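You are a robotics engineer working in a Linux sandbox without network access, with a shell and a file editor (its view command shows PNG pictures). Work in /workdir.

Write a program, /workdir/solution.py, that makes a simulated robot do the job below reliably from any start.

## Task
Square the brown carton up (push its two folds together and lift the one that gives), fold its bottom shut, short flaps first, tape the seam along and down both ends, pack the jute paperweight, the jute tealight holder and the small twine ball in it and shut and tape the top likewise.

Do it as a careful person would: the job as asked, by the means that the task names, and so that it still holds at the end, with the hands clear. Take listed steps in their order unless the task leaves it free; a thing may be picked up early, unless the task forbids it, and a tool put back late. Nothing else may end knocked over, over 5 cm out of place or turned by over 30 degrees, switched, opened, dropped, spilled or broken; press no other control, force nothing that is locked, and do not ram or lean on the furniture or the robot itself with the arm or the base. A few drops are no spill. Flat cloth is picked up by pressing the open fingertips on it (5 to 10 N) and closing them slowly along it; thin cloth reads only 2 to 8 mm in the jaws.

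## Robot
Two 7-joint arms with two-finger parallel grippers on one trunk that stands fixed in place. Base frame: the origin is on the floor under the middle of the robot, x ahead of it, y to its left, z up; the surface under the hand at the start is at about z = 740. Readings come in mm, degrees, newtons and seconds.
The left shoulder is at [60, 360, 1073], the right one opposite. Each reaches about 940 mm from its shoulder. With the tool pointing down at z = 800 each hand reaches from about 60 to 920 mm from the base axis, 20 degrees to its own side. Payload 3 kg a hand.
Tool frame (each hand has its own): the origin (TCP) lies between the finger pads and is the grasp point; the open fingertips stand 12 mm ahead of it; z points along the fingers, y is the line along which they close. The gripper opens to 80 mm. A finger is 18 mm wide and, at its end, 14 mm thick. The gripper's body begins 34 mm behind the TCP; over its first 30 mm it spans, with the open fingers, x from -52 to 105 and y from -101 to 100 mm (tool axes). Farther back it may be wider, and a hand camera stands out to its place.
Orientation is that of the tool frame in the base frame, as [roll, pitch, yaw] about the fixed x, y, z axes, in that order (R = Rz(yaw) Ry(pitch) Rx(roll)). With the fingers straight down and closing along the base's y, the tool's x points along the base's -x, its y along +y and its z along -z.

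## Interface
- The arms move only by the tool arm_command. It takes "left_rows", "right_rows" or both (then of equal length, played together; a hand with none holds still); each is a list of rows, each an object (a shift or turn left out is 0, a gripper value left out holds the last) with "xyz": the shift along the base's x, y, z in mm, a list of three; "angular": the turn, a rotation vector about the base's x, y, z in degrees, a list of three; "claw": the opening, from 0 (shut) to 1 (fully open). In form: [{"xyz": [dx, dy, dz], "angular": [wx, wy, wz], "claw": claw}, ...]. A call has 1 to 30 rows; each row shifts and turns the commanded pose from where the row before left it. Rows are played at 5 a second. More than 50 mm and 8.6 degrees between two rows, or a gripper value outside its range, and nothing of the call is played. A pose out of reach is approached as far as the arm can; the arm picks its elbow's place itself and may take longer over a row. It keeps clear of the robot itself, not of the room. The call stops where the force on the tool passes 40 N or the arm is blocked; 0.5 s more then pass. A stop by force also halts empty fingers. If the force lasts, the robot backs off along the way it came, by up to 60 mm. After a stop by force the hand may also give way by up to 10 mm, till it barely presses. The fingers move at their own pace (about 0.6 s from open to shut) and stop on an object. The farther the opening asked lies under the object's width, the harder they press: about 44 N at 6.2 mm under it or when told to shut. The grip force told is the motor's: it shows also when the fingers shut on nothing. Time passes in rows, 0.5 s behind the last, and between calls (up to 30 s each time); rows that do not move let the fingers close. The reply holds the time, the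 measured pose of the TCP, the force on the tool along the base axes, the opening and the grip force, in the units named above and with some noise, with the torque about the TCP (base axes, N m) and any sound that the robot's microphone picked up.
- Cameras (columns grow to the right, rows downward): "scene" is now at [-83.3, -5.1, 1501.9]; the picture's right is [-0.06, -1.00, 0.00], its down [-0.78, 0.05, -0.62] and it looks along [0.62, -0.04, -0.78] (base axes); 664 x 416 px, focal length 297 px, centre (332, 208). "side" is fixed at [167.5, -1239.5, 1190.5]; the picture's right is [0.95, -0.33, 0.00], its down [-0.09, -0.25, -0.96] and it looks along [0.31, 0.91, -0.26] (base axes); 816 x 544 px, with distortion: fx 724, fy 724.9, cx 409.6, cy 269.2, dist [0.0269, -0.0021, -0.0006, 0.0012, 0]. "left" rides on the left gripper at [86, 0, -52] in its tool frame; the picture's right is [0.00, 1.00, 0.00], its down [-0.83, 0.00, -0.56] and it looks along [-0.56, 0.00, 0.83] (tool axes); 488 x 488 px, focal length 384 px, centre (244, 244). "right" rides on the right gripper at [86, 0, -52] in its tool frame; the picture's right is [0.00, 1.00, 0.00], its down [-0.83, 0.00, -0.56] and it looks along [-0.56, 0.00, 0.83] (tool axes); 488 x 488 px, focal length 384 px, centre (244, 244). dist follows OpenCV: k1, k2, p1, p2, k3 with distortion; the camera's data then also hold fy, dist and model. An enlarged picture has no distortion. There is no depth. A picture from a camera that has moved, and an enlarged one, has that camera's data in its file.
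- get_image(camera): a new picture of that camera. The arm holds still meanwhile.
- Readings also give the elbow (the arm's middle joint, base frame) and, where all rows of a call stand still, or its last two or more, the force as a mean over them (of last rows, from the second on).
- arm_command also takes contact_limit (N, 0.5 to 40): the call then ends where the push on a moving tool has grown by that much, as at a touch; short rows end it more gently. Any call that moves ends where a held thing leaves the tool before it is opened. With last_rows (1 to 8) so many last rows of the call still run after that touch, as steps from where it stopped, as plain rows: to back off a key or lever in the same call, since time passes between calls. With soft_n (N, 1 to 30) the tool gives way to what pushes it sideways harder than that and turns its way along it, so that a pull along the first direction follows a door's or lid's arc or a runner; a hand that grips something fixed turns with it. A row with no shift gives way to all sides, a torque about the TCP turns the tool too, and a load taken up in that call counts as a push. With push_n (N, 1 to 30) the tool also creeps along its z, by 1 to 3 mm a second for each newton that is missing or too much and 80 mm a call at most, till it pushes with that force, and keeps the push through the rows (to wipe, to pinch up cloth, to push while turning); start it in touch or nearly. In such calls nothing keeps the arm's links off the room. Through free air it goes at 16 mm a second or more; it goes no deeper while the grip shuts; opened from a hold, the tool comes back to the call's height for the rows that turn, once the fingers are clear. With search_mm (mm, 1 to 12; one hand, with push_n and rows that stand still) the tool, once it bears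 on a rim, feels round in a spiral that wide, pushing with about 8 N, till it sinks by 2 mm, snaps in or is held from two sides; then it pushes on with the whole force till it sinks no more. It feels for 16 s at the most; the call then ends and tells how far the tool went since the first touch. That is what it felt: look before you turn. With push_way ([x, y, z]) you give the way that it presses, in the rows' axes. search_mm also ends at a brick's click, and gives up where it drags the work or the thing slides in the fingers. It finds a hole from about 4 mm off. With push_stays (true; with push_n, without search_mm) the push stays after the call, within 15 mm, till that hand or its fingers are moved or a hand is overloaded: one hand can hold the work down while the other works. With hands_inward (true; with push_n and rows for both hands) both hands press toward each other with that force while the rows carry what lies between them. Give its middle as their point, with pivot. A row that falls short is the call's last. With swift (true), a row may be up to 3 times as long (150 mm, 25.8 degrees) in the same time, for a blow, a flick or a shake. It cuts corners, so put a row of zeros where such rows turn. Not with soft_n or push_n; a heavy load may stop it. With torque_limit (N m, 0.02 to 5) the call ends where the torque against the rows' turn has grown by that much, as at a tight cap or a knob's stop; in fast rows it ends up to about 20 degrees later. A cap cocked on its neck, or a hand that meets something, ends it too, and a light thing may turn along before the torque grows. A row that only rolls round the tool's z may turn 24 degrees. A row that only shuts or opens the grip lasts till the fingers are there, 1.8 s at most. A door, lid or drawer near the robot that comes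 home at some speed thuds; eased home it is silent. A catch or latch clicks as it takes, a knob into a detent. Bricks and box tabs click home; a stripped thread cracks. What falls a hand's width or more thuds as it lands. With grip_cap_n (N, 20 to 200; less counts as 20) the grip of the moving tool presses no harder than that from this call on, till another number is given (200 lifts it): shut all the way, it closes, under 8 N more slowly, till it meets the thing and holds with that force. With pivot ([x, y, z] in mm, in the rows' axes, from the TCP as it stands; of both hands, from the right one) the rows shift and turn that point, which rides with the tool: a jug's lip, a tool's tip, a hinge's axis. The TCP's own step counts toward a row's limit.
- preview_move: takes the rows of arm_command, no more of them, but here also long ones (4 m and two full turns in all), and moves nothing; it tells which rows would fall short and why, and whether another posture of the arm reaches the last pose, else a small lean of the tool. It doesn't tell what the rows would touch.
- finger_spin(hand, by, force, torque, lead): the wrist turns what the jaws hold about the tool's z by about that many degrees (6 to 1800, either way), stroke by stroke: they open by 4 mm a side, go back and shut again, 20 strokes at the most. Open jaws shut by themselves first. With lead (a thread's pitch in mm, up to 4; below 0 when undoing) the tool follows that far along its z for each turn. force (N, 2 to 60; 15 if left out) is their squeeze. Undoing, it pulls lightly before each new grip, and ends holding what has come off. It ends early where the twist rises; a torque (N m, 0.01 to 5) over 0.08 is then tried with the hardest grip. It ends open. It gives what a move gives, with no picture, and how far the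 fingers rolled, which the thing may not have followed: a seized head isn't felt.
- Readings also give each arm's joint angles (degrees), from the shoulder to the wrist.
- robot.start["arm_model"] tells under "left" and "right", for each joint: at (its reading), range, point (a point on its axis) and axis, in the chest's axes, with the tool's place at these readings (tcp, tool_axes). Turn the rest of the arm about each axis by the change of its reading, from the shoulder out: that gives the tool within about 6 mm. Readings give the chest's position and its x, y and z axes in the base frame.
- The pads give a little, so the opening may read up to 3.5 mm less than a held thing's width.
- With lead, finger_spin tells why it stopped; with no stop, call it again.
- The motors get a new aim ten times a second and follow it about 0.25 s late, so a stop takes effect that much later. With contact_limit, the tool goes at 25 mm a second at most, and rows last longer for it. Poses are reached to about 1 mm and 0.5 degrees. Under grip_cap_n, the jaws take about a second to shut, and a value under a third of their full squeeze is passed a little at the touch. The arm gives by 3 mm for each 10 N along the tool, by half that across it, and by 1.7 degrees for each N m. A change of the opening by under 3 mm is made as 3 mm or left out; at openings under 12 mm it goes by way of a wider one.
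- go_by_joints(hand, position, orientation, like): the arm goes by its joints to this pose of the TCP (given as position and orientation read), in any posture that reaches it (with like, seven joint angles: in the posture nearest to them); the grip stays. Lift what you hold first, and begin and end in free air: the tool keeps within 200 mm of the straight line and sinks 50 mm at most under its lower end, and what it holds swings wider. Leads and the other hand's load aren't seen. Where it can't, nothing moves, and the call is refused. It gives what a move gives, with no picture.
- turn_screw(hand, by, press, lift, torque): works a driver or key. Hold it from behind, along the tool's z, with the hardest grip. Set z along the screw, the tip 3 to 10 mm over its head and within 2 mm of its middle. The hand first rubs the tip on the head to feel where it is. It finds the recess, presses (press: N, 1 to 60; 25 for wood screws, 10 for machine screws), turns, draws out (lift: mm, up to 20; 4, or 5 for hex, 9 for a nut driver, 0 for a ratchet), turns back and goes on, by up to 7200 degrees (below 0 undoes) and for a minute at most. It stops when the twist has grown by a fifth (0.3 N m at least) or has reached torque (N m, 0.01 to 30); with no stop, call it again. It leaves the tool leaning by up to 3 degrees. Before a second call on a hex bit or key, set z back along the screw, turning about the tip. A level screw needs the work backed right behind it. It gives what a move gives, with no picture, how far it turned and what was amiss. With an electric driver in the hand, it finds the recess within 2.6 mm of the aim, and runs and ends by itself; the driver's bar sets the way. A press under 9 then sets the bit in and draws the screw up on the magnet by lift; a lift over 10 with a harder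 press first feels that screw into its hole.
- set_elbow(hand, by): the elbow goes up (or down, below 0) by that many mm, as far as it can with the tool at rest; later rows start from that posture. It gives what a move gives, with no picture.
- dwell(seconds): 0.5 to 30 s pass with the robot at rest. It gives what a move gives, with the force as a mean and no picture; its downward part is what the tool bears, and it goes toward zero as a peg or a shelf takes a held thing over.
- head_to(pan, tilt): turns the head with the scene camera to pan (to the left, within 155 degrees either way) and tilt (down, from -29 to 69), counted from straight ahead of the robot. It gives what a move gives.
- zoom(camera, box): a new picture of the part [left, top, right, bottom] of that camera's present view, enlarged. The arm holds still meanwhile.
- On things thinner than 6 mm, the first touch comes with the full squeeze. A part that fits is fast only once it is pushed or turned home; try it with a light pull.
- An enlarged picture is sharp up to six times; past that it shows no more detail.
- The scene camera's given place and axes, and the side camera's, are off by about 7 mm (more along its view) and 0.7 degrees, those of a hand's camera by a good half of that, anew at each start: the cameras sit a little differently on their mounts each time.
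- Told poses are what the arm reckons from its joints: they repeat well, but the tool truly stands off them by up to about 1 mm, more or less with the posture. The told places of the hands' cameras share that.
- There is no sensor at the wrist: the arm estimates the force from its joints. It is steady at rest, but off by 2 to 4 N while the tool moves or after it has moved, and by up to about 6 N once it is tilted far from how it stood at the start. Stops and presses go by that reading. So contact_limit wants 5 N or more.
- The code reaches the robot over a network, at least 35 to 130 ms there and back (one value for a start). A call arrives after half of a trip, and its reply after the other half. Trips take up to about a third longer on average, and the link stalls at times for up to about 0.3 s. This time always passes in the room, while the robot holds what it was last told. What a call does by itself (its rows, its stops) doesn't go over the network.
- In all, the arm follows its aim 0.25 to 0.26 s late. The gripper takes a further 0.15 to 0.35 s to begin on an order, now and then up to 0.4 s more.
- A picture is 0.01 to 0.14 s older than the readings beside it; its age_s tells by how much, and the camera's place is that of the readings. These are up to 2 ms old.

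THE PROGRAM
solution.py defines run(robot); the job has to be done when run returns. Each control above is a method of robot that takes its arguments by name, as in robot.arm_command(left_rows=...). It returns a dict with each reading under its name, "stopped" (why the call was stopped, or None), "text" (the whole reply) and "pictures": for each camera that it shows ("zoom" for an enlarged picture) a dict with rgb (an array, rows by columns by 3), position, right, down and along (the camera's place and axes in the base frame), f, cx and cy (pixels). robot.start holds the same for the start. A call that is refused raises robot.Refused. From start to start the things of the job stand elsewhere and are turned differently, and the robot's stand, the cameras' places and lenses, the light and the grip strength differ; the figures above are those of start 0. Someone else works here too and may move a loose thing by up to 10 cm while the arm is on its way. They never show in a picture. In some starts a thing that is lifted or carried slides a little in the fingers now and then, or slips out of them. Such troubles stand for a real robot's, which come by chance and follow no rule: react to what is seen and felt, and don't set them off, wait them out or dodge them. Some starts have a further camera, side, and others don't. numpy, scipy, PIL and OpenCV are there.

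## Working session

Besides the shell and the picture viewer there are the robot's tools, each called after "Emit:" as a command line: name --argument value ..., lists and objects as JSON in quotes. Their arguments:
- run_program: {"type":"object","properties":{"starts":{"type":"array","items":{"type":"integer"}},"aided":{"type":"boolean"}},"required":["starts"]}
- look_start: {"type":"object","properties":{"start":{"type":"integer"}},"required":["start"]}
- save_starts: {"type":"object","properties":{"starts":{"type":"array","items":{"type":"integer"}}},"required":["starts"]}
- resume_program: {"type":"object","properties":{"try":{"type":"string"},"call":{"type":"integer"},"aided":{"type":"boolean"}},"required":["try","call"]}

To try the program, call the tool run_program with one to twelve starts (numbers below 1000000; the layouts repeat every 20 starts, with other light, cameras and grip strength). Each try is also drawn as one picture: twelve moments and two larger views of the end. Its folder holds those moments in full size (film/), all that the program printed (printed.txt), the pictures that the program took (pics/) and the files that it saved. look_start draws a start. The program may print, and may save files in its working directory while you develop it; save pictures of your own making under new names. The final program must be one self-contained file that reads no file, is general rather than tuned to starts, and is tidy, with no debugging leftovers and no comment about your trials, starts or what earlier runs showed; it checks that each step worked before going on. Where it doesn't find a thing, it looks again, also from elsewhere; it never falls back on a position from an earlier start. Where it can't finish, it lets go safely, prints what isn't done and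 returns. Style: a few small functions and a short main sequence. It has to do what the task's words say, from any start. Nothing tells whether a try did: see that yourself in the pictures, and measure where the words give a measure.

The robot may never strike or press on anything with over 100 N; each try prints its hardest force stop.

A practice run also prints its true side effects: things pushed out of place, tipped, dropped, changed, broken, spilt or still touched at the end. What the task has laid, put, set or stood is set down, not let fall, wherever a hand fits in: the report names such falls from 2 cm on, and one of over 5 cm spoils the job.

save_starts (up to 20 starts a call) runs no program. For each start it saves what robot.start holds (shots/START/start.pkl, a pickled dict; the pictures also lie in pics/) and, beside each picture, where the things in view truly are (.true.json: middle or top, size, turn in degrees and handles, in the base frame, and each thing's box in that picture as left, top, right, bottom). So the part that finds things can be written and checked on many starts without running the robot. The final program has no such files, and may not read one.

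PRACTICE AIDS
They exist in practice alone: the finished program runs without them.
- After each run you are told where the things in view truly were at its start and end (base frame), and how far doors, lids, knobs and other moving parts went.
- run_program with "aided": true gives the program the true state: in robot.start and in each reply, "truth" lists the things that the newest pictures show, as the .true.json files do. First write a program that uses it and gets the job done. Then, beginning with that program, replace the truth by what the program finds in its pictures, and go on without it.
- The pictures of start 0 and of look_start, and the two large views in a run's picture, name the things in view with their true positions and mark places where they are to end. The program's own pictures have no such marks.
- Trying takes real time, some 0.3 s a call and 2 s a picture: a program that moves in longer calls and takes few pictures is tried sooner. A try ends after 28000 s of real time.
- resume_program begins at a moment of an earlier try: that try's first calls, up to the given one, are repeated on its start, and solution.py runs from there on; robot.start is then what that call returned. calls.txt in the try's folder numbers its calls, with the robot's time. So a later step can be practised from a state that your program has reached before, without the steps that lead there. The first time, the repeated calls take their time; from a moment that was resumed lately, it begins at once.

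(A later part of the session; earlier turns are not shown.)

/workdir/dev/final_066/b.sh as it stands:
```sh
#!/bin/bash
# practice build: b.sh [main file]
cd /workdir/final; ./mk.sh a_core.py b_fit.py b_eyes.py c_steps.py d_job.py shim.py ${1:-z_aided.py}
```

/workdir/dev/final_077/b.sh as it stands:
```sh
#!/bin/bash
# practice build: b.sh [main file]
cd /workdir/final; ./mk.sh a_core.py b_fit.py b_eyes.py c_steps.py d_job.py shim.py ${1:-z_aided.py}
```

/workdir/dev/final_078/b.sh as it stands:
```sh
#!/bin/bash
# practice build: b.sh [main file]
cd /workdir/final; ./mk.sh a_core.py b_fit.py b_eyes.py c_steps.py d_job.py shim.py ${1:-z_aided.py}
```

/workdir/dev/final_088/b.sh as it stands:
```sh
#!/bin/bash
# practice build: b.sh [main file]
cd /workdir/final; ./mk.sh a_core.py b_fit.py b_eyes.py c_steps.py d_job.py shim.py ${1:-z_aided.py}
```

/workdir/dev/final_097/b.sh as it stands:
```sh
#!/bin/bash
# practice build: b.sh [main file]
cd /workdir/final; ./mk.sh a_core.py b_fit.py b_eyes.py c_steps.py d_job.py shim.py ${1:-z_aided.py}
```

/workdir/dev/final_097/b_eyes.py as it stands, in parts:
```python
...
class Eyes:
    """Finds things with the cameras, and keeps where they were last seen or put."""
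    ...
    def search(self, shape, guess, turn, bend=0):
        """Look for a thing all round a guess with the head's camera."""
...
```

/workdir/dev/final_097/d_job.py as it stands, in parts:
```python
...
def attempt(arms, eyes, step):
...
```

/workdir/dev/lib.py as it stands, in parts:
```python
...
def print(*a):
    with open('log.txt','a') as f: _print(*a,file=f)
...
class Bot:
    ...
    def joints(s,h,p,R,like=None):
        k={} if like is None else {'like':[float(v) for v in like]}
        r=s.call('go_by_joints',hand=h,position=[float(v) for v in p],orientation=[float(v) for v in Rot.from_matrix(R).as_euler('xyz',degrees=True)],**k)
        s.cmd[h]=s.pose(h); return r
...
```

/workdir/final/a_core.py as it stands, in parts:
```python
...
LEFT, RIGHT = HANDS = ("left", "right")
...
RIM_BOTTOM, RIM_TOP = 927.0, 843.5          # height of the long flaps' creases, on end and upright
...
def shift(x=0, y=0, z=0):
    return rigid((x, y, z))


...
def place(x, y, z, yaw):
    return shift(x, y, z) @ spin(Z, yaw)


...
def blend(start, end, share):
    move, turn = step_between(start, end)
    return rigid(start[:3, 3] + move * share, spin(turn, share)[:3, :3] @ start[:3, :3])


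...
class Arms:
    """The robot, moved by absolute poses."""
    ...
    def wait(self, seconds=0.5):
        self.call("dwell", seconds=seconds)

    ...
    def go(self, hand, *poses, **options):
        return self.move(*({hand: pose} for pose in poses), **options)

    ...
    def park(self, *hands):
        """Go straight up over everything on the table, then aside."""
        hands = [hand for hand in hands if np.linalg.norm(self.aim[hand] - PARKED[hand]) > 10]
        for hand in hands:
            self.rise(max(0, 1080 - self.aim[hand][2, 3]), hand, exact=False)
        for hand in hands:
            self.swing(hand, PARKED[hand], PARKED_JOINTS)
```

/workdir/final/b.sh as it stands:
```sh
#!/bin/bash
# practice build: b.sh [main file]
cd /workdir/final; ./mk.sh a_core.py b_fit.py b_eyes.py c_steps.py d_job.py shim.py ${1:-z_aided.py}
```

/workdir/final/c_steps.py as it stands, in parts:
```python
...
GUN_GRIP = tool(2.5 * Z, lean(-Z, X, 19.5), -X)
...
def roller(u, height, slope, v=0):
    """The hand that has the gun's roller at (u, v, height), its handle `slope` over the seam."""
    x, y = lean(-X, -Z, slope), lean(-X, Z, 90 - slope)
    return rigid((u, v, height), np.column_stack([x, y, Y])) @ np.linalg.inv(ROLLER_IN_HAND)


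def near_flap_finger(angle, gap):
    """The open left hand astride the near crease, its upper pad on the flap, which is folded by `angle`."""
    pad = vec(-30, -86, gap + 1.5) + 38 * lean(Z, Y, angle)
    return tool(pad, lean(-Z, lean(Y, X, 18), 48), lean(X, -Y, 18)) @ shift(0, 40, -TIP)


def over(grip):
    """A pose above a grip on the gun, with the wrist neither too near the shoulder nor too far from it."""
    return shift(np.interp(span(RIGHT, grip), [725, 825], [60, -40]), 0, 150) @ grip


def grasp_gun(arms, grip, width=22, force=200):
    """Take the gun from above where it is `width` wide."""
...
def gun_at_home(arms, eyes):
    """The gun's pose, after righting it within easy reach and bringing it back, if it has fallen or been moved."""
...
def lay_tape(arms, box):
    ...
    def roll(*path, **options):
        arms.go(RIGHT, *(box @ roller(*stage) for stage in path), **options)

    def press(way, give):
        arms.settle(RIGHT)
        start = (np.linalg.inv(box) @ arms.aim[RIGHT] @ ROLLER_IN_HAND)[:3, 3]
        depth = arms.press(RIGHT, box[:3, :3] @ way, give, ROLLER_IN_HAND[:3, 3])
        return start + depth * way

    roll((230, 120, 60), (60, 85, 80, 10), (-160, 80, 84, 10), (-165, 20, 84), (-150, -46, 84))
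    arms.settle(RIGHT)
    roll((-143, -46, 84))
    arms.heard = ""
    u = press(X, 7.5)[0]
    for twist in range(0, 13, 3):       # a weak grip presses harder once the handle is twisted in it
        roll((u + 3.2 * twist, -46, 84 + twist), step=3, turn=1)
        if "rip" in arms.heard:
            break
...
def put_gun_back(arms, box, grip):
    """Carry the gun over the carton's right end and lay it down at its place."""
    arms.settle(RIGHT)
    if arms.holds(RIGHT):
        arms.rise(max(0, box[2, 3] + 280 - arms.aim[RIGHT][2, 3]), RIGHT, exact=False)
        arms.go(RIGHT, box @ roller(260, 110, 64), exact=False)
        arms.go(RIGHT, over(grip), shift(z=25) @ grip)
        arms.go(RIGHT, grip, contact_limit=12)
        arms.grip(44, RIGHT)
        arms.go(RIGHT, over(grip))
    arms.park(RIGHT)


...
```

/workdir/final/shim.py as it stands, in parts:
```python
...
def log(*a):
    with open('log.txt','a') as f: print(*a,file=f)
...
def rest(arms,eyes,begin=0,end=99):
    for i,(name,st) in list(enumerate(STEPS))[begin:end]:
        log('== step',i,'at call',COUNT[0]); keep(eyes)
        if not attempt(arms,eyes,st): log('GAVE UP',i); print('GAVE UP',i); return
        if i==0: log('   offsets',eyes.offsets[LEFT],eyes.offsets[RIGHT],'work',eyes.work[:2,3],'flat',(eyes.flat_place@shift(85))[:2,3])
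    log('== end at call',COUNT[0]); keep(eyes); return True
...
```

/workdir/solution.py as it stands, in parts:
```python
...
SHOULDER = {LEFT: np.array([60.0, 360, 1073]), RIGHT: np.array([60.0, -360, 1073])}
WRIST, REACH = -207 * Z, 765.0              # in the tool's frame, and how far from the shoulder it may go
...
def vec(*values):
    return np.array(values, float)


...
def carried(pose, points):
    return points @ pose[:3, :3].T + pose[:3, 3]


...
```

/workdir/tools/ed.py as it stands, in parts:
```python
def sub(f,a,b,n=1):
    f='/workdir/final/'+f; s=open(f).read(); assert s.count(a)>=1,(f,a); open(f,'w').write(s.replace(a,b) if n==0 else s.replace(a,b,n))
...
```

```bash
cd /workdir; for r in 155 160; do grep -A14 "snap" runs/098_start$r/log.txt | grep -v "^   " | sed 's/ | .*C\[/ C[/' | cut -c1-125 | head -10; echo; done; grep -n "put_gun_back\|lay_tape" runs/098_start156/log.txt | tail -12 | sed 's/ | .*C\[/ C[/' | cut -c1-125
```

```text
288 roll:903 arm R[384 -421 1037] F[2 -3 -4] w36.8 C[297 -178 876] y-90 t90 HEARD snap
289 roll:903 arm R[384 -390 1053] F[3 -6 -2] w35.9 C[297 -178 876] y-90 t90
290 roll:903 arm R[385 -439 1053] F[4 3 -7] w27.1 C[297 -178 876] y-90 t90
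291 put_gun_back:941 dwe L[301 -139 906] F[2 2 13] w80.0 R[385 -439 1053] F[4 3 -7] w26.9 C[297 -178 876] y-90 t90
292 put_gun_back:943 arm R[384 -438 1208] F[3 4 0] w0.0 C[297 -178 876] y-89 t90 HEARD thud STOP stopped in row 4 (right hand
293 put_gun_back:941 dwe L[301 -138 906] F[1 0 0] w80.0 R[384 -438 1208] F[3 4 0] w0.0 C[297 -178 876] y-89 t90
294 put_gun_back:949 arm R[384 -438 1208] F[3 4 0] w0.0 C[297 -178 876] y-89 t90
295 put_gun_back:949 go_ R[350 -600 1080] F[1 1 -2] w0.0 C[298 -178 876] y-89 t90
296 put_gun_back:949 arm R[351 -599 1080] F[0 0 -1] w0.0 C[298 -178 876] y-89 t90
297 tape:992 arm L[261 -118 1083] F[2 0 -3] w80.0 C[298 -178 876] y-89 t90

286 roll:903 arm R[387 -418 1039] F[1 -6 3] w35.2 C[299 -175 876] y-90 t90 HEARD snap
287 roll:903 arm R[387 -387 1054] F[2 -8 -2] w33.3 C[299 -175 876] y-90 t90
288 roll:903 arm R[387 -434 1053] F[1 -2 -3] w26.4 C[299 -175 876] y-90 t90
289 put_gun_back:941 dwe L[304 -134 906] F[-1 2 12] w80.1 R[387 -434 1053] F[1 -3 -3] w26.2 C[299 -175 876] y-90 t90
290 put_gun_back:943 arm R[387 -433 1182] F[0 -3 0] w0.0 C[299 -174 876] y-90 t90 STOP stopped in row 4 (right hand): the hel
291 put_gun_back:941 dwe L[304 -134 906] F[0 -1 0] w80.1 R[386 -433 1182] F[0 -3 0] w0.0 C[299 -174 876] y-90 t90
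292 put_gun_back:949 arm R[386 -433 1182] F[1 -3 1] w0.0 C[299 -174 876] y-90 t90
293 put_gun_back:949 go_ R[350 -600 1080] F[2 1 -1] w0.0 C[299 -174 876] y-90 t90
294 put_gun_back:949 arm R[350 -600 1080] F[2 1 0] w0.0 C[299 -174 876] y-90 t90
295 tape:992 arm L[265 -114 1082] F[-1 0 -2] w79.7 C[299 -174 876] y-90 t90

686:572 lay_tape:924 arm R[389 -72 1042] F[0 1 6] w22.0 C[474 -189 792] y-89 t90
699:583 put_gun_back:941 dwe L[306 -152 822] F[0 0 14] w80.1 R[397 -449 969] F[-1 0 -5] w22.0 C[474 -189 792] y-89 t90
700:584 put_gun_back:943 arm R[397 -448 1124] F[-1 -2 -6] w22.0 C[474 -189 792] y-89 t90
701:585 put_gun_back:944 arm R[399 -500 1131] F[-2 1 -5] w22.0 C[474 -189 792] y-89 t90
702:586 put_gun_back:945 arm R[412 -597 797] F[1 0 -3] w22.0 C[474 -189 792] y-89 t90
703:587 put_gun_back:946 arm R[411 -597 773] F[-1 0 -3] w22.0 C[474 -189 792] y-89 t90
704:588 put_gun_back:947 arm R[411 -597 773] F[-1 0 0] w44.0 C[474 -189 792] y-89 t90
705:589 put_gun_back:948 arm R[471 -597 922] F[0 -2 -2] w44.0 C[474 -189 792] y-89 t90
706:590 put_gun_back:949 arm R[471 -597 1080] F[0 0 0] w44.0 C[474 -189 792] y-89 t90
707:591 put_gun_back:949 go_ R[350 -600 1080] F[1 1 -1] w44.0 C[474 -189 792] y-89 t90
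708:592 put_gun_back:949 arm R[350 -600 1080] F[1 1 -1] w44.0 C[474 -189 792] y-89 t90
709:593 put_gun_back:941 dwe L[306 -152 822] F[0 -1 14] w80.1 R[350 -600 1080] F[1 1 -1] w44.0 C[474 -189 792] y-89 t90
```

```bash
cd /workdir; cat > /tmp/w.py <<'E'
import glob,re,os
for d in sorted(glob.glob('/workdir/runs/09[468]*')+glob.glob('/workdir/runs/088*')):
    L=open(d+'/log.txt').read().split('\n'); out=[]; step=0
    g=[l.split()[3] for l in L if l.startswith('   pressed') and float(l.split()[3])>15][:1]
    for i,l in enumerate(L):
        if l.startswith('== step'): step=int(l.split()[2])
        if 'snap' in l and step in(5,14):
            ws=[]
            for x in L[i-2:i+9]:
                m=re.search(r' R\[([^\]]*)\] F\[[^\]]*\] w([\d.]+)',x)
                if m and ' dwe ' not in x:
                    ws.append(('*' if x is l else '')+'%.0f'%float(m[2]))
            out.append(' '.join(ws[:8]))
    print(d[14:].replace('_start',' '),g,' | '.join(out))
E
python3 /tmp/w.py
```

```text
088 101 ['35.1'] 22 22 *22 22 22 22 22 22 | 22 22 *22 22 22 22 22 22
088 102 ['27.8'] 22 22 *22 22 22 22 22 22 | 22 22 *22 22 22 22 22 22
088 111 ['39.3'] 22 22 *22 22 22 22 22 22 | 22 22 *22 22 22 22 22 22
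088 115 ['24.3'] 22 22 *22 22 22 22 22 22 | 22 22 *22 22 22 22 0 0
088 86 ['26.0'] 22 22 *22 22 22 22 22 22 | 22 *22 22 22 22 22 22 22 | 22 22 *22 22 22 22 22 22
088 87 ['32.8'] 22 22 *22 22 22 22 22 22 | 22 22 *22 22 22 22 22 22
088 92 ['27.1'] 22 22 *22 22 22 22 22 22 | 22 22 *22 22 22 22 22 22
088 93 ['35.2'] 22 22 *22 22 22 22 22 22 | 22 22 *22 22 22 22 22 22
088 96 ['42.9'] 22 22 *22 22 22 22 22 22
088 97 ['29.8'] 22 22 *22 22 22 22 22 22 | 22 22 *22 22 22 22 22 22
088 98 ['24.1'] 22 22 *22 22 22 22 22 22 | 22 *22 22 22 22 22 22 22 | 22 22 *22 22 22 22 22 22
088 99 ['39.2'] 22 22 *22 22 22 22 22 22 | 22 22 *22 22 22 22 22 22
094 123 ['31.8'] 22 22 *22 22 22 22 22 22 | 22 22 *22 22 22 22 22 22
094 124 ['20.3'] 22 22 *22 22 22 22 22 22 | 22 *22 22 22 22 22 22 22 | 22 22 *22 22 22 22 22 22
094 125 ['34.8'] 22 22 *22 22 22 22 22 22 | 22 22 *22 22 22 22 22 22
094 126 ['23.0'] 22 22 *22 22 22 22 22 22 | 22 22 *22 22 22 22 22 22
094 127 ['25.6'] 22 22 *22 22 22 22 22 22 | 22 *22 22 22 22 22 22 22 | 22 22 *22 22 22 22 22 22
094 128 ['20.8'] 23 *23 22 22 22 44 44 44 | 22 22 *22 22 22 22 22 22 | 22 *22 22 22 22 22 22 22 | 22 22 *22 22 22 22 22 22
094 129 ['40.2'] 22 22 *22 22 22 22 22 22 | 22 22 *22 22 22 22 22 22
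094 130 ['36.2'] 22 22 *22 22 22 22 22 22 | 22 22 *22 22 22 22 22 22
094 131 ['22.3'] 22 22 *22 22 22 22 22 22 | 22 22 *22 22 22 22 22 22
094 132 ['20.3'] 22 22 *22 22 22 22 22 22 | 23 23 *23 23 22 22 22 22 | 22 22 *22 22 22 22 22 22 | 23 22 *22 22 22 22 22 22
094 133 ['35.0'] 22 22 *22 22 22 22 22 22 | 22 22 *22 22 22 22 22 22
094 134 ['30.9'] 22 22 *22 22 22 22 22 22 | 22 *22 22 22 22 22 22 22 | 22 22 *22 22 22 22 22 22
096 135 ['21.3'] 23 22 *22 22 22 22 22 22 | 22 *22 22 22 22 22 22 22 | 22 *22 22 22 22 44 44 44
096 136 ['37.3'] 22 22 *22 22 22 22 22 22 | 22 22 *22 22 22 22 22 22
096 137 ['44.4'] 22 22 *22 22 22 22 22 22 | 22 22 *22 22 22 22 0 0
096 138 ['32.5'] 22 22 *22 22 22 22 22 22 | 22 22 *22 22 22 22 22 22
096 139 ['22.8'] 22 22 *22 22 22 22 22 22 | 22 22 *22 22 22 22 22 22
096 140 ['21.4'] 22 22 *22 22 22 22 22 22 | 22 *22 22 22 22 22 22 22 | 22 22 *22 22 22 22 22 22
096 141 ['32.4'] 22 22 *22 22 22 22 22 22 | 22 22 *22 22 22 22 22 22
096 142 ['24.8'] 22 22 *22 22 22 22 22 22 | 22 22 *22 22 22 22 22 22
096 145 ['26.5'] 22 22 *22 22 22 22 22 22 | 22 *22 22 22 22 22 22 22 | 22 22 *22 22 22 22 22 22
096 148 ['25.2'] 22 22 *22 22 22 22 22 22 | 22 *22 22 22 22 22 22 22 | 22 22 *22 22 22 22 22 22
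096 150 ['40.2'] 22 22 *22 22 22 22 22 22 | 22 22 *22 22 22 22 22 22
096 152 ['28.2'] 22 22 *22 22 22 22 22 22 | 22 22 *22 22 22 22 22 22
098 153 ['26.2'] 22 22 *22 22 22 22 22 22 | 22 22 *22 22 22 22 22 22
098 154 ['31.9'] 22 22 *22 22 22 22 22 22 | 22 22 *22 22 22 22 22 22
098 155 ['42.2'] 22 *37 36 27 0 0 0 0 | 22 22 *22 22 22 22 22 22
098 156 ['41.8'] 22 22 *22 22 22 22 0 0 | 22 22 *22 22 22 22 22 22
098 157 ['41.8'] 22 22 *22 22 22 22 22 22 | 22 22 *22 22 22 22 22 22
098 158 ['30.2'] 22 22 *22 22 22 22 22 22 | 22 22 *22 22 22 22 22 22
098 159 ['28.6'] 22 22 *22 22 22 22 22 22 | 22 22 *22 22 22 22 22 22
098 160 ['32.6'] 22 *35 33 26 0 0 0 | 22 22 *22 22 22 22 22 22
098 168 ['25.6'] 22 22 *22 22 22 22 22 22 | 22 *22 22 22 22 22 22 22 | 22 22 *22 22 22 22 22 22
098 170 ['19.8'] 23 22 *22 22 22 22 22 22 | 22 *22 22 22 22 22 22 22 | 22 22 *22 22 22 22 22 22
098 205 ['30.6'] 22 22 *22 22 22 22 22 22 | 22 22 *22 22 22 22 22 22
098 206 ['44.1'] 22 22 *22 22 22 22 22 22 | 22 22 *22 22 22 22 22 22
```

```bash
cd /workdir; for r in 155 160 156 157; do grep -m1 -B8 -A2 "snap" runs/098_start$r/log.txt | sed 's/ | .*C\[/ C[/' | cut -c1-125; echo; done; grep -m1 -B3 "pressed" runs/098_start155/log.txt | head -1; python3 - <<'E'
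import re
for r,cs in((155,(286,287,288,289,290)),(160,(284,285,286,287,288))):
    for l in open(f'/workdir/runs/098_start{r}/joints.txt'):
        if int(l.split()[0]) in cs: print(r,l.split()[0],re.findall(r'\[[^\]]*\]',l)[1])
E
```

```text
281 press:906 dwe L[301 -139 906] F[3 1 12] w80.0 R[385 -493 999] F[4 6 -5] w22.1 C[296 -179 876] y-90 t90
282 press:908 arm R[386 -490 999] F[2 5 -5] w22.1 C[296 -179 876] y-90 t90
283 press:908 arm R[385 -486 999] F[1 5 -4] w22.1 C[296 -179 876] y-90 t90
284 press:908 arm R[385 -485 998] F[2 0 -4] w22.1 C[296 -179 876] y-90 t90 HEARD rip
285 press:908 arm R[385 -484 999] F[3 -1 -5] w22.1 C[297 -179 876] y-90 t90
286 press:908 arm R[385 -484 999] F[3 -2 -4] w22.1 C[297 -179 876] y-90 t90
   pressed 10.7 g 42.3 T [-18  31  53]
287 roll:903 arm R[384 -484 957] F[4 -3 -2] w22.1 C[297 -179 876] y-90 t90 HEARD rip
288 roll:903 arm R[384 -421 1037] F[2 -3 -4] w36.8 C[297 -178 876] y-90 t90 HEARD snap
289 roll:903 arm R[384 -390 1053] F[3 -6 -2] w35.9 C[297 -178 876] y-90 t90
290 roll:903 arm R[385 -439 1053] F[4 3 -7] w27.1 C[297 -178 876] y-90 t90

279 roll:903 arm R[387 -292 1129] F[0 0 10] w21.9 C[299 -175 876] y-90 t90 HEARD rip, rip, rip, rip
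280 roll:903 arm R[385 -488 998] F[0 -2 -3] w21.9 C[299 -175 876] y-90 t90
281 press:906 dwe L[304 -134 906] F[-1 1 12] w80.1 R[386 -488 998] F[1 -2 -3] w21.9 C[299 -175 876] y-90 t90
282 press:908 arm R[386 -485 998] F[0 -3 -4] w21.9 C[299 -175 876] y-90 t90
283 press:908 arm R[386 -483 998] F[0 -7 -3] w21.9 C[299 -175 876] y-90 t90 HEARD rip
284 press:908 arm R[386 -482 998] F[0 -9 -2] w21.9 C[299 -175 876] y-90 t90
   pressed 7.9 g 33.4 T [-56 -28 -28]
285 roll:903 arm R[387 -482 958] F[1 -8 -2] w21.9 C[299 -175 876] y-90 t90 HEARD rip
286 roll:903 arm R[387 -418 1039] F[1 -6 3] w35.2 C[299 -175 876] y-90 t90 HEARD snap
287 roll:903 arm R[387 -387 1054] F[2 -8 -2] w33.3 C[299 -175 876] y-90 t90
288 roll:903 arm R[387 -434 1053] F[1 -2 -3] w26.4 C[299 -175 876] y-90 t90

301 roll:903 arm R[394 -483 998] F[-2 -3 -4] w22.0 C[299 -172 876] y-89 t90
302 press:906 dwe L[305 -131 906] F[0 -1 14] w80.1 R[394 -482 999] F[-1 -2 -6] w22.0 C[299 -172 876] y-89 t90
303 press:908 arm R[394 -479 999] F[-1 -3 -5] w22.0 C[299 -172 876] y-89 t90
304 press:908 arm R[395 -478 998] F[-1 -7 -5] w22.0 C[299 -172 876] y-89 t90 HEARD rip
305 press:908 arm R[395 -477 998] F[-1 -6 -5] w22.0 C[299 -172 876] y-89 t90
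   pressed 7.1 g 42.0 T [-68   5 -23]
306 roll:903 arm R[395 -477 957] F[-2 -8 -3] w22.0 C[299 -171 876] y-89 t90 HEARD rip
307 roll:903 arm R[394 -413 1036] F[-1 -2 -5] w22.0 C[299 -171 876] y-89 t90
308 roll:903 arm R[393 -381 1052] F[0 -5 -4] w22.0 C[299 -171 876] y-89 t90 HEARD snap
309 roll:903 arm R[394 -428 1052] F[-2 1 -6] w22.0 C[299 -171 876] y-89 t90
310 put_gun_back:941 dwe L[305 -130 906] F[0 0 14] w80.1 R[394 -428 1052] F[-2 1 -6] w22.0 C[299 -171 876] y-89 t90

263 press:908 arm R[448 -504 998] F[0 -3 -3] w22.1 C[363 -190 872] y-91 t89
264 press:908 arm R[449 -502 998] F[0 -4 -3] w22.1 C[363 -190 872] y-91 t89
265 press:908 arm R[449 -499 998] F[0 -6 -2] w22.1 C[363 -190 872] y-91 t89
266 press:908 arm R[449 -498 997] F[0 -7 -2] w22.1 C[363 -189 872] y-91 t89 HEARD rip
267 press:908 arm R[449 -498 998] F[0 -7 -2] w22.1 C[363 -189 872] y-91 t89
   pressed 10.5 g 41.6 T [-74  -4 -35]
268 roll:903 arm R[449 -498 957] F[0 -7 -4] w22.1 C[363 -189 872] y-90 t89 HEARD rip
269 roll:903 arm R[450 -433 1037] F[1 -4 -4] w22.1 C[363 -190 872] y-90 t89
270 roll:903 arm R[450 -402 1052] F[1 -6 -2] w22.1 C[363 -190 872] y-90 t89 HEARD snap
271 roll:903 arm R[450 -452 1052] F[1 -4 -3] w22.1 C[363 -190 872] y-90 t89
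272 put_gun_back:941 dwe L[370 -152 902] F[-1 1 11] w80.0 R[450 -452 1053] F[1 -4 -4] w22.1 C[363 -190 872] y-90 t89

62 slide_clear:586 arm L[419 -48 762] F[1 1 -1] w60.1 | C[420 -140 742] y-90 t0
155 286 [-7.7, 27.6, -13.5, 108.1, 0.1, 129.9, -82.1]
155 287 [-8.3, 31.7, -12.8, 108.5, 0.7, 125.5, -82.5]
155 288 [2.6, 15.4, -15.3, 115.1, 2.9, 125.7, -45.6]
155 289 [6.3, 11.9, -14.6, 116.2, 4.2, 125.8, -31.7]
155 290 [2.9, 13.6, -16.3, 114.1, -0.7, 126.3, -38.4]
160 284 [-8.3, 27.8, -12.8, 107.8, 0.6, 130.2, -81.9]
160 285 [-8.6, 32.0, -12.2, 107.9, 0.9, 125.9, -82.0]
160 286 [2.1, 15.8, -14.5, 114.2, 3.3, 126.4, -46.4]
160 287 [6.1, 12.0, -13.8, 115.7, 4.6, 125.8, -31.7]
160 288 [2.9, 13.8, -15.5, 113.8, -0.5, 126.5, -37.5]
```

```bash
cd /workdir; cat > final/z_exp3.py <<'E'


def run(robot):
    arms=Arms(robot); eyes=Eyes(arms)
    rs=np.random.default_rng(int(np.sum(robot.start['pictures']['scene']['rgb'],dtype=np.int64)))
    if not rest(arms,eyes,0,3): return
    box=place(*eyes.work[:2,3],RIM_BOTTOM,np.interp(eyes.work[0, 3], [500, 505, 545, 585], [-90, -130, -147, -157]))
    for k in range(6):
        share=rs.uniform(0.3,1); log('DROP practice',k,round(share,2))
        def drop(arms,eyes):
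            grip=gun_at_home(arms,eyes)@GUN_GRIP
            grasp_gun(arms,grip); arms.go(RIGHT,over(grip))
            arms.go(RIGHT,blend(over(grip),shift(0,-60)@box@roller(230,120,60),share),exact=False)
            with suppress(Trouble): arms.grip(60,RIGHT)
            arms.wait(2); arms.park(RIGHT)
        if not attempt(arms,eyes,drop) or not attempt(arms,eyes,gun_at_home): log('GAVE UP'); return
    log('== end')
E
final/b.sh z_exp3.py
```

```text
(no output)
```

Emit:
run_program --starts '[165,188,190,185,169]' --aided true

```text
start 165: the program ran to its end; ended at 746 s after 420 calls; force stops 0; side effects: tape gun on the floor; picture: runs/101_start165/film.png
truly, at the start (base frame, mm): brown carton middle [637.0, -209.0, 742.0], turned -89.0 degrees; jute paperweight middle [703.0, 113.0, 765.0], turned -158.0 degrees; brown carton inside top [592.0, -210.0, 828.0], turned -89.0 degrees; jute tealight holder middle [666.0, 206.0, 769.0], turned -158.0 degrees; small twine ball middle [741.0, 21.0, 770.0], turned -158.0 degrees; brown carton back bottom flap middle [546.0, -381.0, 752.0], turned to 0.0 degrees (shut 90.0, open 0.0); brown carton back wall middle [640.0, -379.0, 752.0], turned to 178.0 degrees (shut 90.0, open 0.0); brown carton front bottom flap middle [543.0, -211.0, 742.0], turned to 0.0 degrees (shut 90.0, open 0.0); brown carton left bottom flap middle [546.0, -176.0, 749.0], turned to 0.0 degrees (shut 90.0, open 0.0); brown carton left wall middle [636.0, -174.0, 749.0], turned to 2.0 degrees (shut 90.0, open 0.0); brown carton back top flap middle [733.0, -377.0, 752.0], turned to 0.0 degrees (shut 90.0, open 0.0); project board middle [703.0, 113.0, 744.0], turned -158.0 degrees; brown carton front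 top flap middle [730.0, -208.0, 742.0], turned to 0.0 degrees (shut 90.0, open 0.0); brown carton left top flap middle [726.0, -173.0, 749.0], turned to 0.0 degrees (shut 90.0, open 0.0)
truly, at the end (base frame, mm): brown carton middle [503.0, -162.0, 872.0], turned -87.0 degrees; jute paperweight middle [703.0, 113.0, 765.0], turned -158.0 degrees; brown carton inside top [588.0, -158.0, 919.0], turned -87.0 degrees; jute tealight holder middle [666.0, 206.0, 769.0], turned -158.0 degrees; small twine ball middle [741.0, 21.0, 770.0], turned -158.0 degrees; brown carton right bottom flap middle [593.0, -286.0, 964.0], turned to -0.0 degrees (shut 90.0, open 0.0); brown carton right wall middle [596.0, -286.0, 874.0], turned to 85.9 degrees (shut 90.0, open 0.0)
truly, parts that move: brown carton back bottom flap turns from 90 (shut) to 0 (open) degrees: 0 at the start, 0 to 0.1 on the way, 0.1 at the end; brown carton back wall turns from 90 (shut) to 0 (open) degrees: 178 at the start, 47.1 to 178 on the way, 94.1 at the end; brown carton front bottom flap turns from 90 (shut) to 0 (open) degrees: 0 at the start, 0 to 0 on the way, 0 at the end; brown carton left bottom flap turns from 90 (shut) to 0 (open) degrees: 0 at the start, -3.5 to 0.8 on the way, -0 at the end; brown carton left wall turns from 90 (shut) to 0 (open) degrees: 2 at the start, 2 to 132.9 on the way, 85.9 at the end; brown carton back top flap turns from 90 (shut) to 0 (open) degrees: 0 at the start, 0 to 0.9 on the way, 0.9 at the end; brown carton front top flap turns from 90 (shut) to 0 (open) degrees: 0 at the start, 0 to 1.3 on the way, 1.3 at the end; brown carton left top flap turns from 90 (shut) to 0 (open) degrees: 0 at the start, 0 to 0 on the way, 0 at the end
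Trouble: the arm was stopped (stopped in row 4 (right hand): the held thing left the tool; the commanded pose is now the measured one).
Trouble: the tape gun was not found.
Trouble: the tape gun was not found.
Trouble: the tape gun was not found.
Trouble: the tape gun was not found.
Trouble: the tape gun was not found.

start 188: the program ran to its end; ended at 717 s after 392 calls; force stops 0; side effects: tape gun on the floor; picture: runs/101_start188/film.png
truly, at the start (base frame, mm): brown carton middle [660.0, -217.0, 742.0], turned -61.0 degrees; jute paperweight middle [751.0, 112.0, 765.0], turned 35.0 degrees; brown carton inside top [621.0, -238.0, 828.0], turned -61.0 degrees; jute tealight holder middle [809.0, 31.0, 769.0], turned 35.0 degrees; small twine ball middle [693.0, 194.0, 770.0], turned 35.0 degrees; brown carton left bottom flap middle [564.0, -229.0, 749.0], turned to 0.0 degrees (shut 90.0, open 0.0); brown carton front bottom flap middle [578.0, -262.0, 742.0], turned to 0.0 degrees (shut 90.0, open 0.0); brown carton left wall middle [643.0, -186.0, 749.0], turned to 2.0 degrees (shut 90.0, open 0.0); brown carton back bottom flap middle [660.0, -411.0, 752.0], turned to 0.0 degrees (shut 90.0, open 0.0); brown carton right bottom flap middle [680.0, -440.0, 745.0], turned to -0.0 degrees (shut 90.0, open 0.0); brown carton left top flap middle [722.0, -143.0, 749.0], turned to 0.0 degrees (shut 90.0, open 0.0); brown carton back wall middle [742.0, -366.0, 752.0], turned to 178.0 degrees (shut 90.0, open 0.0); brown carton front top flap middle [743.0, -171.0, 742.0], turned to 0.0 degrees (shut 90.0, open 0.0); brown carton right wall middle [759.0, -397.0, 745.0], turned to 2.0 degrees (shut 90.0, open 0.0); project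 board middle [751.0, 112.0, 744.0], turned 35.0 degrees; brown carton back top flap middle [824.0, -320.0, 752.0], turned to 0.0 degrees (shut 90.0, open 0.0)
truly, at the end (base frame, mm): brown carton middle [508.0, -144.0, 872.0], turned -88.0 degrees; jute paperweight middle [751.0, 112.0, 765.0], turned 35.0 degrees; brown carton inside top [593.0, -141.0, 919.0], turned -88.0 degrees; jute tealight holder middle [809.0, 31.0, 769.0], turned 35.0 degrees; small twine ball middle [693.0, 194.0, 770.0], turned 35.0 degrees; brown carton right bottom flap middle [597.0, -271.0, 964.0], turned to -0.1 degrees (shut 90.0, open 0.0)
truly, parts that move: brown carton left bottom flap turns from 90 (shut) to 0 (open) degrees: 0 at the start, -3.6 to 0.6 on the way, 0.1 at the end; brown carton front bottom flap turns from 90 (shut) to 0 (open) degrees: 0 at the start, 0 to 0 on the way, 0 at the end; brown carton left wall turns from 90 (shut) to 0 (open) degrees: 2 at the start, 2 to 131.7 on the way, 84.3 at the end; brown carton back bottom flap turns from 90 (shut) to 0 (open) degrees: 0 at the start, 0 to 0.4 on the way, 0.4 at the end; brown carton right bottom flap turns from 90 (shut) to 0 (open) degrees: -0 at the start, -0.1 to -0 on the way, -0.1 at the end; brown carton left top flap turns from 90 (shut) to 0 (open) degrees: 0 at the start, 0 to 0 on the way, 0 at the end; brown carton back wall turns from 90 (shut) to 0 (open) degrees: 178 at the start, 48.3 to 178 on the way, 95.7 at the end; brown carton front top flap turns from 90 (shut) to 0 (open) degrees: 0 at the start, 0 to 0.8 on the way, 0.8 at the end
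Trouble: the tape gun was not found.
Trouble: the tape gun was not found.
Trouble: the tape gun was not found.
Trouble: the tape gun was not found.
Trouble: the tape gun was not found.

start 190: the program ran to its end; ended at 722 s after 414 calls; force stops 0; side effects: tape gun on the floor; picture: runs/101_start190/film.png
truly, at the start (base frame, mm): brown carton middle [678.0, -224.0, 742.0], turned -71.0 degrees; jute paperweight middle [644.0, 161.0, 765.0], turned -171.0 degrees; brown carton inside top [636.0, -238.0, 828.0], turned -71.0 degrees; jute tealight holder middle [628.0, 260.0, 769.0], turned -171.0 degrees; small twine ball middle [660.0, 63.0, 770.0], turned -171.0 degrees; brown carton back bottom flap middle [643.0, -415.0, 752.0], turned to 0.0 degrees (shut 90.0, open 0.0); brown carton right bottom flap middle [658.0, -447.0, 745.0], turned to -0.0 degrees (shut 90.0, open 0.0); project board middle [644.0, 161.0, 744.0], turned -171.0 degrees; brown carton back wall middle [732.0, -385.0, 752.0], turned to 178.0 degrees (shut 90.0, open 0.0); brown carton front bottom flap middle [589.0, -254.0, 742.0], turned to 0.0 degrees (shut 90.0, open 0.0); brown carton left bottom flap middle [582.0, -219.0, 749.0], turned to 0.0 degrees (shut 90.0, open 0.0); red tape gun middle [702.0, -570.0, 769.0], turned -10.0 degrees; brown carton left wall middle [667.0, -191.0, 749.0], turned to 2.0 degrees (shut 90.0, open 0.0); brown carton back top flap middle [821.0, -355.0, 752.0], turned to 0.0 degrees (shut 90.0, open 0.0); brown carton right top flap middle [828.0, -390.0, 745.0], turned to -0.0 degrees (shut 90.0, open 0.0); brown carton front top flap middle [767.0, -194.0, 742.0], turned to 0.0 degrees (shut 90.0, open 0.0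)
truly, at the end (base frame, mm): brown carton middle [462.0, -146.0, 872.0], turned -88.0 degrees; jute paperweight middle [644.0, 161.0, 765.0], turned -171.0 degrees; brown carton inside top [548.0, -143.0, 919.0], turned -88.0 degrees; jute tealight holder middle [628.0, 260.0, 769.0], turned -171.0 degrees; small twine ball middle [660.0, 63.0, 770.0], turned -171.0 degrees; brown carton right bottom flap middle [550.0, -272.0, 964.0], turned to -0.1 degrees (shut 90.0, open 0.0); brown carton right wall middle [553.0, -272.0, 875.0], turned to 85.3 degrees (shut 90.0, open 0.0)
truly, parts that move: brown carton back bottom flap turns from 90 (shut) to 0 (open) degrees: 0 at the start, 0 to 0.5 on the way, 0.5 at the end; brown carton right bottom flap turns from 90 (shut) to 0 (open) degrees: -0 at the start, -0.1 to -0 on the way, -0.1 at the end; brown carton back wall turns from 90 (shut) to 0 (open) degrees: 178 at the start, 47.7 to 178 on the way, 94.7 at the end; brown carton front bottom flap turns from 90 (shut) to 0 (open) degrees: 0 at the start, 0 to 0 on the way, 0 at the end; brown carton left bottom flap turns from 90 (shut) to 0 (open) degrees: 0 at the start, -3.4 to 1 on the way, 0.3 at the end; brown carton left wall turns from 90 (shut) to 0 (open) degrees: 2 at the start, 2 to 132.3 on the way, 85.3 at the end; brown carton back top flap turns from 90 (shut) to 0 (open) degrees: 0 at the start, 0 to 1 on the way, 0.9 at the end; brown carton right top flap turns from 90 (shut) to 0 (open) degrees: -0 at the start, -0 to -0 on the way, 0 at the end
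Trouble: the tape gun was not found.
Trouble: the tape gun was not found.
Trouble: the tape gun was not found.
Trouble: the tape gun was not found.
Trouble: the tape gun was not found.

start 185: the program ran to its end; ended at 698 s after 371 calls; force stops 0; side effects: tape gun on the floor; picture: runs/101_start185/film.png
truly, at the start (base frame, mm): brown carton middle [637.0, -209.0, 742.0], turned -89.0 degrees; jute paperweight middle [703.0, 113.0, 765.0], turned -158.0 degrees; brown carton inside top [592.0, -210.0, 828.0], turned -89.0 degrees; jute tealight holder middle [666.0, 206.0, 769.0], turned -158.0 degrees; small twine ball middle [741.0, 21.0, 770.0], turned -158.0 degrees; project board middle [703.0, 113.0, 744.0], turned -158.0 degrees; brown carton back bottom flap middle [546.0, -381.0, 752.0], turned to 0.0 degrees (shut 90.0, open 0.0); brown carton right bottom flap middle [550.0, -416.0, 745.0], turned to -0.0 degrees (shut 90.0, open 0.0); brown carton front bottom flap middle [543.0, -211.0, 742.0], turned to 0.0 degrees (shut 90.0, open 0.0); brown carton left bottom flap middle [546.0, -176.0, 749.0], turned to 0.0 degrees (shut 90.0, open 0.0); brown carton back wall middle [640.0, -379.0, 752.0], turned to 178.0 degrees (shut 90.0, open 0.0); brown carton left wall middle [636.0, -174.0, 749.0], turned to 2.0 degrees (shut 90.0, open 0.0); brown carton right wall middle [640.0, -414.0, 745.0], turned to 2.0 degrees (shut 90.0, open 0.0); brown carton left top flap middle [726.0, -173.0, 749.0], turned to 0.0 degrees (shut 90.0, open 0.0); brown carton back top flap middle [733.0, -377.0, 752.0], turned to 0.0 degrees (shut 90.0, open 0.0); brown carton right top flap middle [730.0, -413.0, 745.0], turned to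 -0.0 degrees (shut 90.0, open 0.0)
truly, at the end (base frame, mm): brown carton middle [504.0, -162.0, 872.0], turned -87.0 degrees; jute paperweight middle [703.0, 113.0, 765.0], turned -158.0 degrees; brown carton inside top [590.0, -157.0, 919.0], turned -87.0 degrees; jute tealight holder middle [666.0, 206.0, 769.0], turned -158.0 degrees; small twine ball middle [741.0, 21.0, 770.0], turned -158.0 degrees; brown carton right bottom flap middle [595.0, -287.0, 964.0], turned to -0.0 degrees (shut 90.0, open 0.0); brown carton right wall middle [597.0, -287.0, 875.0], turned to 84.9 degrees (shut 90.0, open 0.0)
truly, parts that move: brown carton back bottom flap turns from 90 (shut) to 0 (open) degrees: 0 at the start, 0 to 0 on the way, 0 at the end; brown carton right bottom flap turns from 90 (shut) to 0 (open) degrees: -0 at the start, -0 to -0 on the way, -0 at the end; brown carton front bottom flap turns from 90 (shut) to 0 (open) degrees: 0 at the start, 0 to 0 on the way, 0 at the end; brown carton left bottom flap turns from 90 (shut) to 0 (open) degrees: 0 at the start, -3.1 to 0.3 on the way, 0.3 at the end; brown carton back wall turns from 90 (shut) to 0 (open) degrees: 178 at the start, 47.3 to 178 on the way, 95.1 at the end; brown carton left wall turns from 90 (shut) to 0 (open) degrees: 2 at the start, 2 to 132.7 on the way, 84.9 at the end; brown carton right wall turns from 90 (shut) to 0 (open) degrees: 2 at the start, 2 to 132.7 on the way, 84.9 at the end; brown carton left top flap turns from 90 (shut) to 0 (open) degrees: 0 at the start, 0 to 0 on the way, 0 at the end
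Trouble: the tape gun was not found.
Trouble: the tape gun was not found.
Trouble: the tape gun was not found.
Trouble: the tape gun was not found.
Trouble: the tape gun was not found.

start 169: the program ran to its end; ended at 634 s after 370 calls; force stops 1, the hardest at 40 N; side effects: none; picture: runs/101_start169/film.png
truly, at the start (base frame, mm): brown carton middle [547.0, -174.0, 742.0], turned -72.0 degrees; jute paperweight middle [628.0, 199.0, 765.0], turned -84.0 degrees; brown carton inside top [504.0, -188.0, 828.0], turned -72.0 degrees; jute tealight holder middle [528.0, 188.0, 769.0], turned -84.0 degrees; small twine ball middle [727.0, 209.0, 770.0], turned -84.0 degrees; project board middle [628.0, 199.0, 744.0], turned -84.0 degrees; brown carton back bottom flap middle [511.0, -365.0, 752.0], turned to 0.0 degrees (shut 90.0, open 0.0); brown carton back wall middle [600.0, -335.0, 752.0], turned to 178.0 degrees (shut 90.0, open 0.0); brown carton front bottom flap middle [458.0, -203.0, 742.0], turned to 0.0 degrees (shut 90.0, open 0.0); brown carton left bottom flap middle [450.0, -169.0, 749.0], turned to 0.0 degrees (shut 90.0, open 0.0); brown carton left wall middle [536.0, -141.0, 749.0], turned to 2.0 degrees (shut 90.0, open 0.0); brown carton right bottom flap middle [525.0, -397.0, 745.0], turned to -0.0 degrees (shut 90.0, open 0.0); brown carton right wall middle [611.0, -369.0, 745.0], turned to 2.0 degrees (shut 90.0, open 0.0); brown carton back top flap middle [689.0, -306.0, 752.0], turned to 0.0 degrees (shut 90.0, open 0.0); brown carton front top flap middle [636.0, -145.0, 742.0], turned to 0.0 degrees (shut 90.0, open 0.0); brown carton left top flap middle [621.0, -113.0, 749.0], turned to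 0.0 degrees (shut 90.0, open 0.0)
truly, at the end (base frame, mm): brown carton middle [420.0, -42.0, 876.0], turned -79.0 degrees; jute paperweight middle [628.0, 199.0, 765.0], turned -84.0 degrees; brown carton inside top [505.0, -26.0, 921.0], turned -79.0 degrees; jute tealight holder middle [528.0, 188.0, 769.0], turned -84.0 degrees; small twine ball middle [727.0, 209.0, 770.0], turned -84.0 degrees; red tape gun middle [454.0, -373.0, 789.0], turned -82.0 degrees
truly, parts that move: brown carton back bottom flap turns from 90 (shut) to 0 (open) degrees: 0 at the start, 0 to 0.2 on the way, 0.2 at the end; brown carton back wall turns from 90 (shut) to 0 (open) degrees: 178 at the start, 49.2 to 178 on the way, 102.5 at the end; brown carton front bottom flap turns from 90 (shut) to 0 (open) degrees: 0 at the start, 0 to 0 on the way, 0 at the end; brown carton left bottom flap turns from 90 (shut) to 0 (open) degrees: 0 at the start, -3.6 to 0.7 on the way, 0.7 at the end; brown carton left wall turns from 90 (shut) to 0 (open) degrees: 2 at the start, 2 to 130.8 on the way, 77.5 at the end; brown carton right bottom flap turns from 90 (shut) to 0 (open) degrees: -0 at the start, -0 to 0.6 on the way, 0.6 at the end; brown carton right wall turns from 90 (shut) to 0 (open) degrees: 2 at the start, 2 to 130.8 on the way, 77.5 at the end; brown carton back top flap turns from 90 (shut) to 0 (open) degrees: 0 at the start, 0 to 0.2 on the way, 0.2 at the end
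Trouble: the hand met the gun.
Trouble: the hand met the gun.
Trouble: the hand met the gun.
Trouble: the hand met the gun.
Trouble: the hand met the gun.
```

```bash
cd /workdir; for d in runs/101_*; do echo "-- $d $(grep offsets $d/log.txt | sed 's/.*work/work/')"; python3 - $d <<'E'
import sys,re
L=open(sys.argv[1]+'/log.txt').read().split('\n'); seen=None; o=''
for i,l in enumerate(L):
    if l.startswith('DROP'): o+='\n'+l[14:]+':'
    m=re.match(r'\d+ (drop|topple_gun|right_gun|drag_gun):\d+ arm R(\[[^\]]*\]).* w([\d.]+)',l)
    if m and m[1]=='drop' and float(m[3])>40: o+=' let go at '+m[2]
    elif m and m[1]!='drop' and m[1]!=seen: o+=' '+m[1]
    if m: seen=m[1]
    if 'fit tape gun' in l and 'err [' in l and float(l.split()[3])>.45 and 'find' in ''.join(L[i-3:i])+'find' and not 'fit tape' in L[i-1] and not 'fit tape' in L[i+1] and 'DROP' in ''.join(L[:i]): o+=' '+re.sub(r'\s+',' ',re.search(r'\[[^\]]*\]',l)[0].replace('.',''))[:-3]+']'; seen=None
    if l.startswith('TROUBLE') and 'DROP' in ''.join(L[:i]): o+=' T:'+l[12:28]
print(o[:1100])
E
done
```

```text
-- runs/101_start165 work [ 581.5 -163.9] flat [ 564.5 -292.8]

0 0.92: [ 724 -640 766 -0] T:arm was stopped  [ 737 -650 767 2] let go at [353 -368 1197] let go at [353 -368 1197] let go at [350 -600 1080] T:tape gun was not T:tape gun was not T:tape gun was not T:tape gun was not T:tape gun was not
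-- runs/101_start169 work [ 501.3 -209.7] flat [ 466.6 -241.7]

0 0.32: [ 592 -533 766 5] let go at [588 -542 1018] let go at [588 -541 1080] let go at [350 -599 1080] [ 569 -587 766 30] drag_gun [ 591 -535 766 7]
1 0.91: [ 591 -535 766 7] let go at [470 -555 1194] let go at [470 -555 1194] let go at [350 -599 1080] [ 470 -409 768 -78] T:hand met the gun [ 470 -408 770 -78] T:hand met the gun [ 470 -410 767 -78] T:hand met the gun [ 470 -410 768 -78] T:hand met the gun [ 470 -408 771 -77] T:hand met the gun
-- runs/101_start185 work [ 582.  -164.9] flat [ 565. -293.]

0 0.96: [ 723 -641 766 -1] let go at [336 -358 1208] let go at [336 -358 1207] let go at [351 -600 1081] T:tape gun was not T:tape gun was not T:tape gun was not T:tape gun was not T:tape gun was not
-- runs/101_start188 work [ 586. -150.] flat [ 569.  -290.1]

0 0.43: [ 686 -624 766 19] let go at [563 -496 1051] let go at [563 -497 1080] let go at [350 -600 1080] T:tape gun was not T:tape gun was not T:tape gun was not T:tape gun was not T:tape gun was not
-- runs/101_start190 work [ 543.2 -150. ] flat [ 520.7 -298.7]

0 0.77: [ 657 -582 770 -10] let go at [399 -422 1152] let go at [399 -422 1152] let go at [350 -600 1080] T:tape gun was not T:tape gun was not T:tape gun was not T:tape gun was not T:tape gun was not
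```

```bash
cd /workdir; cat > /tmp/e.py <<'E'
exec(open('/workdir/tools/ed.py').read())
sub('c_steps.py','''def near_flap_finger(''','''def halfway(box):
    """The hand with the gun between its place and the carton, as far in from the table's edge as it reaches."""
    inwards = np.interp(box[0, 3], [440, 500, 520], [130, 60, 130])
    return shift(inwards, -230) @ box @ roller(0, 110, 62)


def near_flap_finger(''')
sub('c_steps.py','''    roll((230, 120, 60), (60, 85, 80, 10), (-160''','''    arms.go(RIGHT, halfway(box), exact=False)
    roll((60 * min(1, 1 + box[0, 0] / 0.6), 85, 80, 10), (-160''')
sub('c_steps.py','box @ roller(260, 110, 64)','halfway(box)')
sub('c_steps.py','60 * min(1, 1 + box[0, 0] / 0.6)','20')
sub('z_exp3.py','shift(0,-60)@box@roller(230,120,60)','halfway(box)')
sub('z_exp3.py','box=place(*eyes.work[:2,3]','box=shift(25*(eyes.work[0,3]>500))@place(*eyes.work[:2,3]')
E
python3 /tmp/e.py; final/b.sh z_exp3.py; cat > /tmp/t.py <<'E'
exec(open('/workdir/solution.py').read())
for x,y in((385,-170),(385,-270),(440,-195),(455,-203),(499,-229),(502,-198),(505,-150),(542,-150),(585,-165)):
  for z in (RIM_BOTTOM,):
    yaw=np.interp(x,[500,505,545,585],[-90,-130,-147,-157]); box=shift(25*(yaw<-90))@place(x,y,z,yaw)
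    h=halfway(box); print(x,round(yaw),'tcp',h[:3,3].round(),'roll',carried(h@np.linalg.inv(GUN_GRIP),vec(76,27,0)).round(),'wrist',[round(np.linalg.norm(carried(p,WRIST)-SHOULDER[RIGHT])) for p in (h,box@roller(20,85,80,10),box@roller(-160,80,84,10))])
E
python3 /tmp/t.py
```

```text
385 -90 tcp [ 518. -456. 1213.] roll [ 515. -397. 1159.] wrist [695, 588, 668]
385 -90 tcp [ 518. -556. 1213.] roll [ 515. -497. 1159.] wrist [720, 569, 620]
440 -90 tcp [ 572. -481. 1213.] roll [ 570. -422. 1159.] wrist [752, 633, 700]
455 -90 tcp [ 570. -489. 1213.] roll [ 568. -430. 1159.] wrist [751, 645, 709]
499 -90 tcp [ 563. -515. 1213.] roll [ 560. -456. 1159.] wrist [750, 682, 736]
502 -106 tcp [ 644. -483. 1213.] roll [ 658. -425. 1159.] wrist [816, 690, 783]
505 -130 tcp [ 626. -425. 1213.] roll [ 662. -378. 1159.] wrist [754, 641, 787]
542 -146 tcp [ 652. -414. 1213.] roll [ 700. -378. 1159.] wrist [742, 629, 795]
585 -157 tcp [ 689. -419. 1213.] roll [ 743. -394. 1159.] wrist [748, 632, 809]
```

```bash
cd /workdir; sed -i 's/roll((20, 85, 80, 10), (-160/roll((20, 95, 80, 10), (-160/' final/c_steps.py; final/b.sh z_exp3.py; cat > tools/drops.py <<'E'
import sys,re,glob
for d in sorted(glob.glob('/workdir/runs/'+sys.argv[1]+'_*')):
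    T=open(d+'/log.txt').read(); L=T[T.index('DROP'):].split('\n'); seen=None; o='-- '+d[14:]; go=False
    for i,l in enumerate(L):
        if l.startswith('DROP'): o+='\n'+l[14:]+':'; go=True
        m=re.match(r'\d+ (drop|topple_gun|right_gun|drag_gun):\d+ arm R(\[[^\]]*\]).* w([\d.]+)',l)
        if m and m[1]=='drop' and float(m[3])>40 and go: o+=' let go '+m[2]; go=False
        elif m and m[1]!='drop' and m[1]!=seen: o+=' '+m[1]
        if m: seen=m[1]
        if 'fit tape gun' in l and 'err [' in l and float(l.split()[3])>.45 and not go and not 'fit tape' in L[i-1] and not 'fit tape' in L[i+1]: o+=' '+re.sub(r'\s+',' ',re.search(r'\[[^\]]*\]',l)[0].replace('.',''))[:-3]+']'; seen=None
        if l.startswith('TROUBLE'): o+=' T:'+l[12:30]
    print(o[:1300])
E
```

```text
(no output)
```

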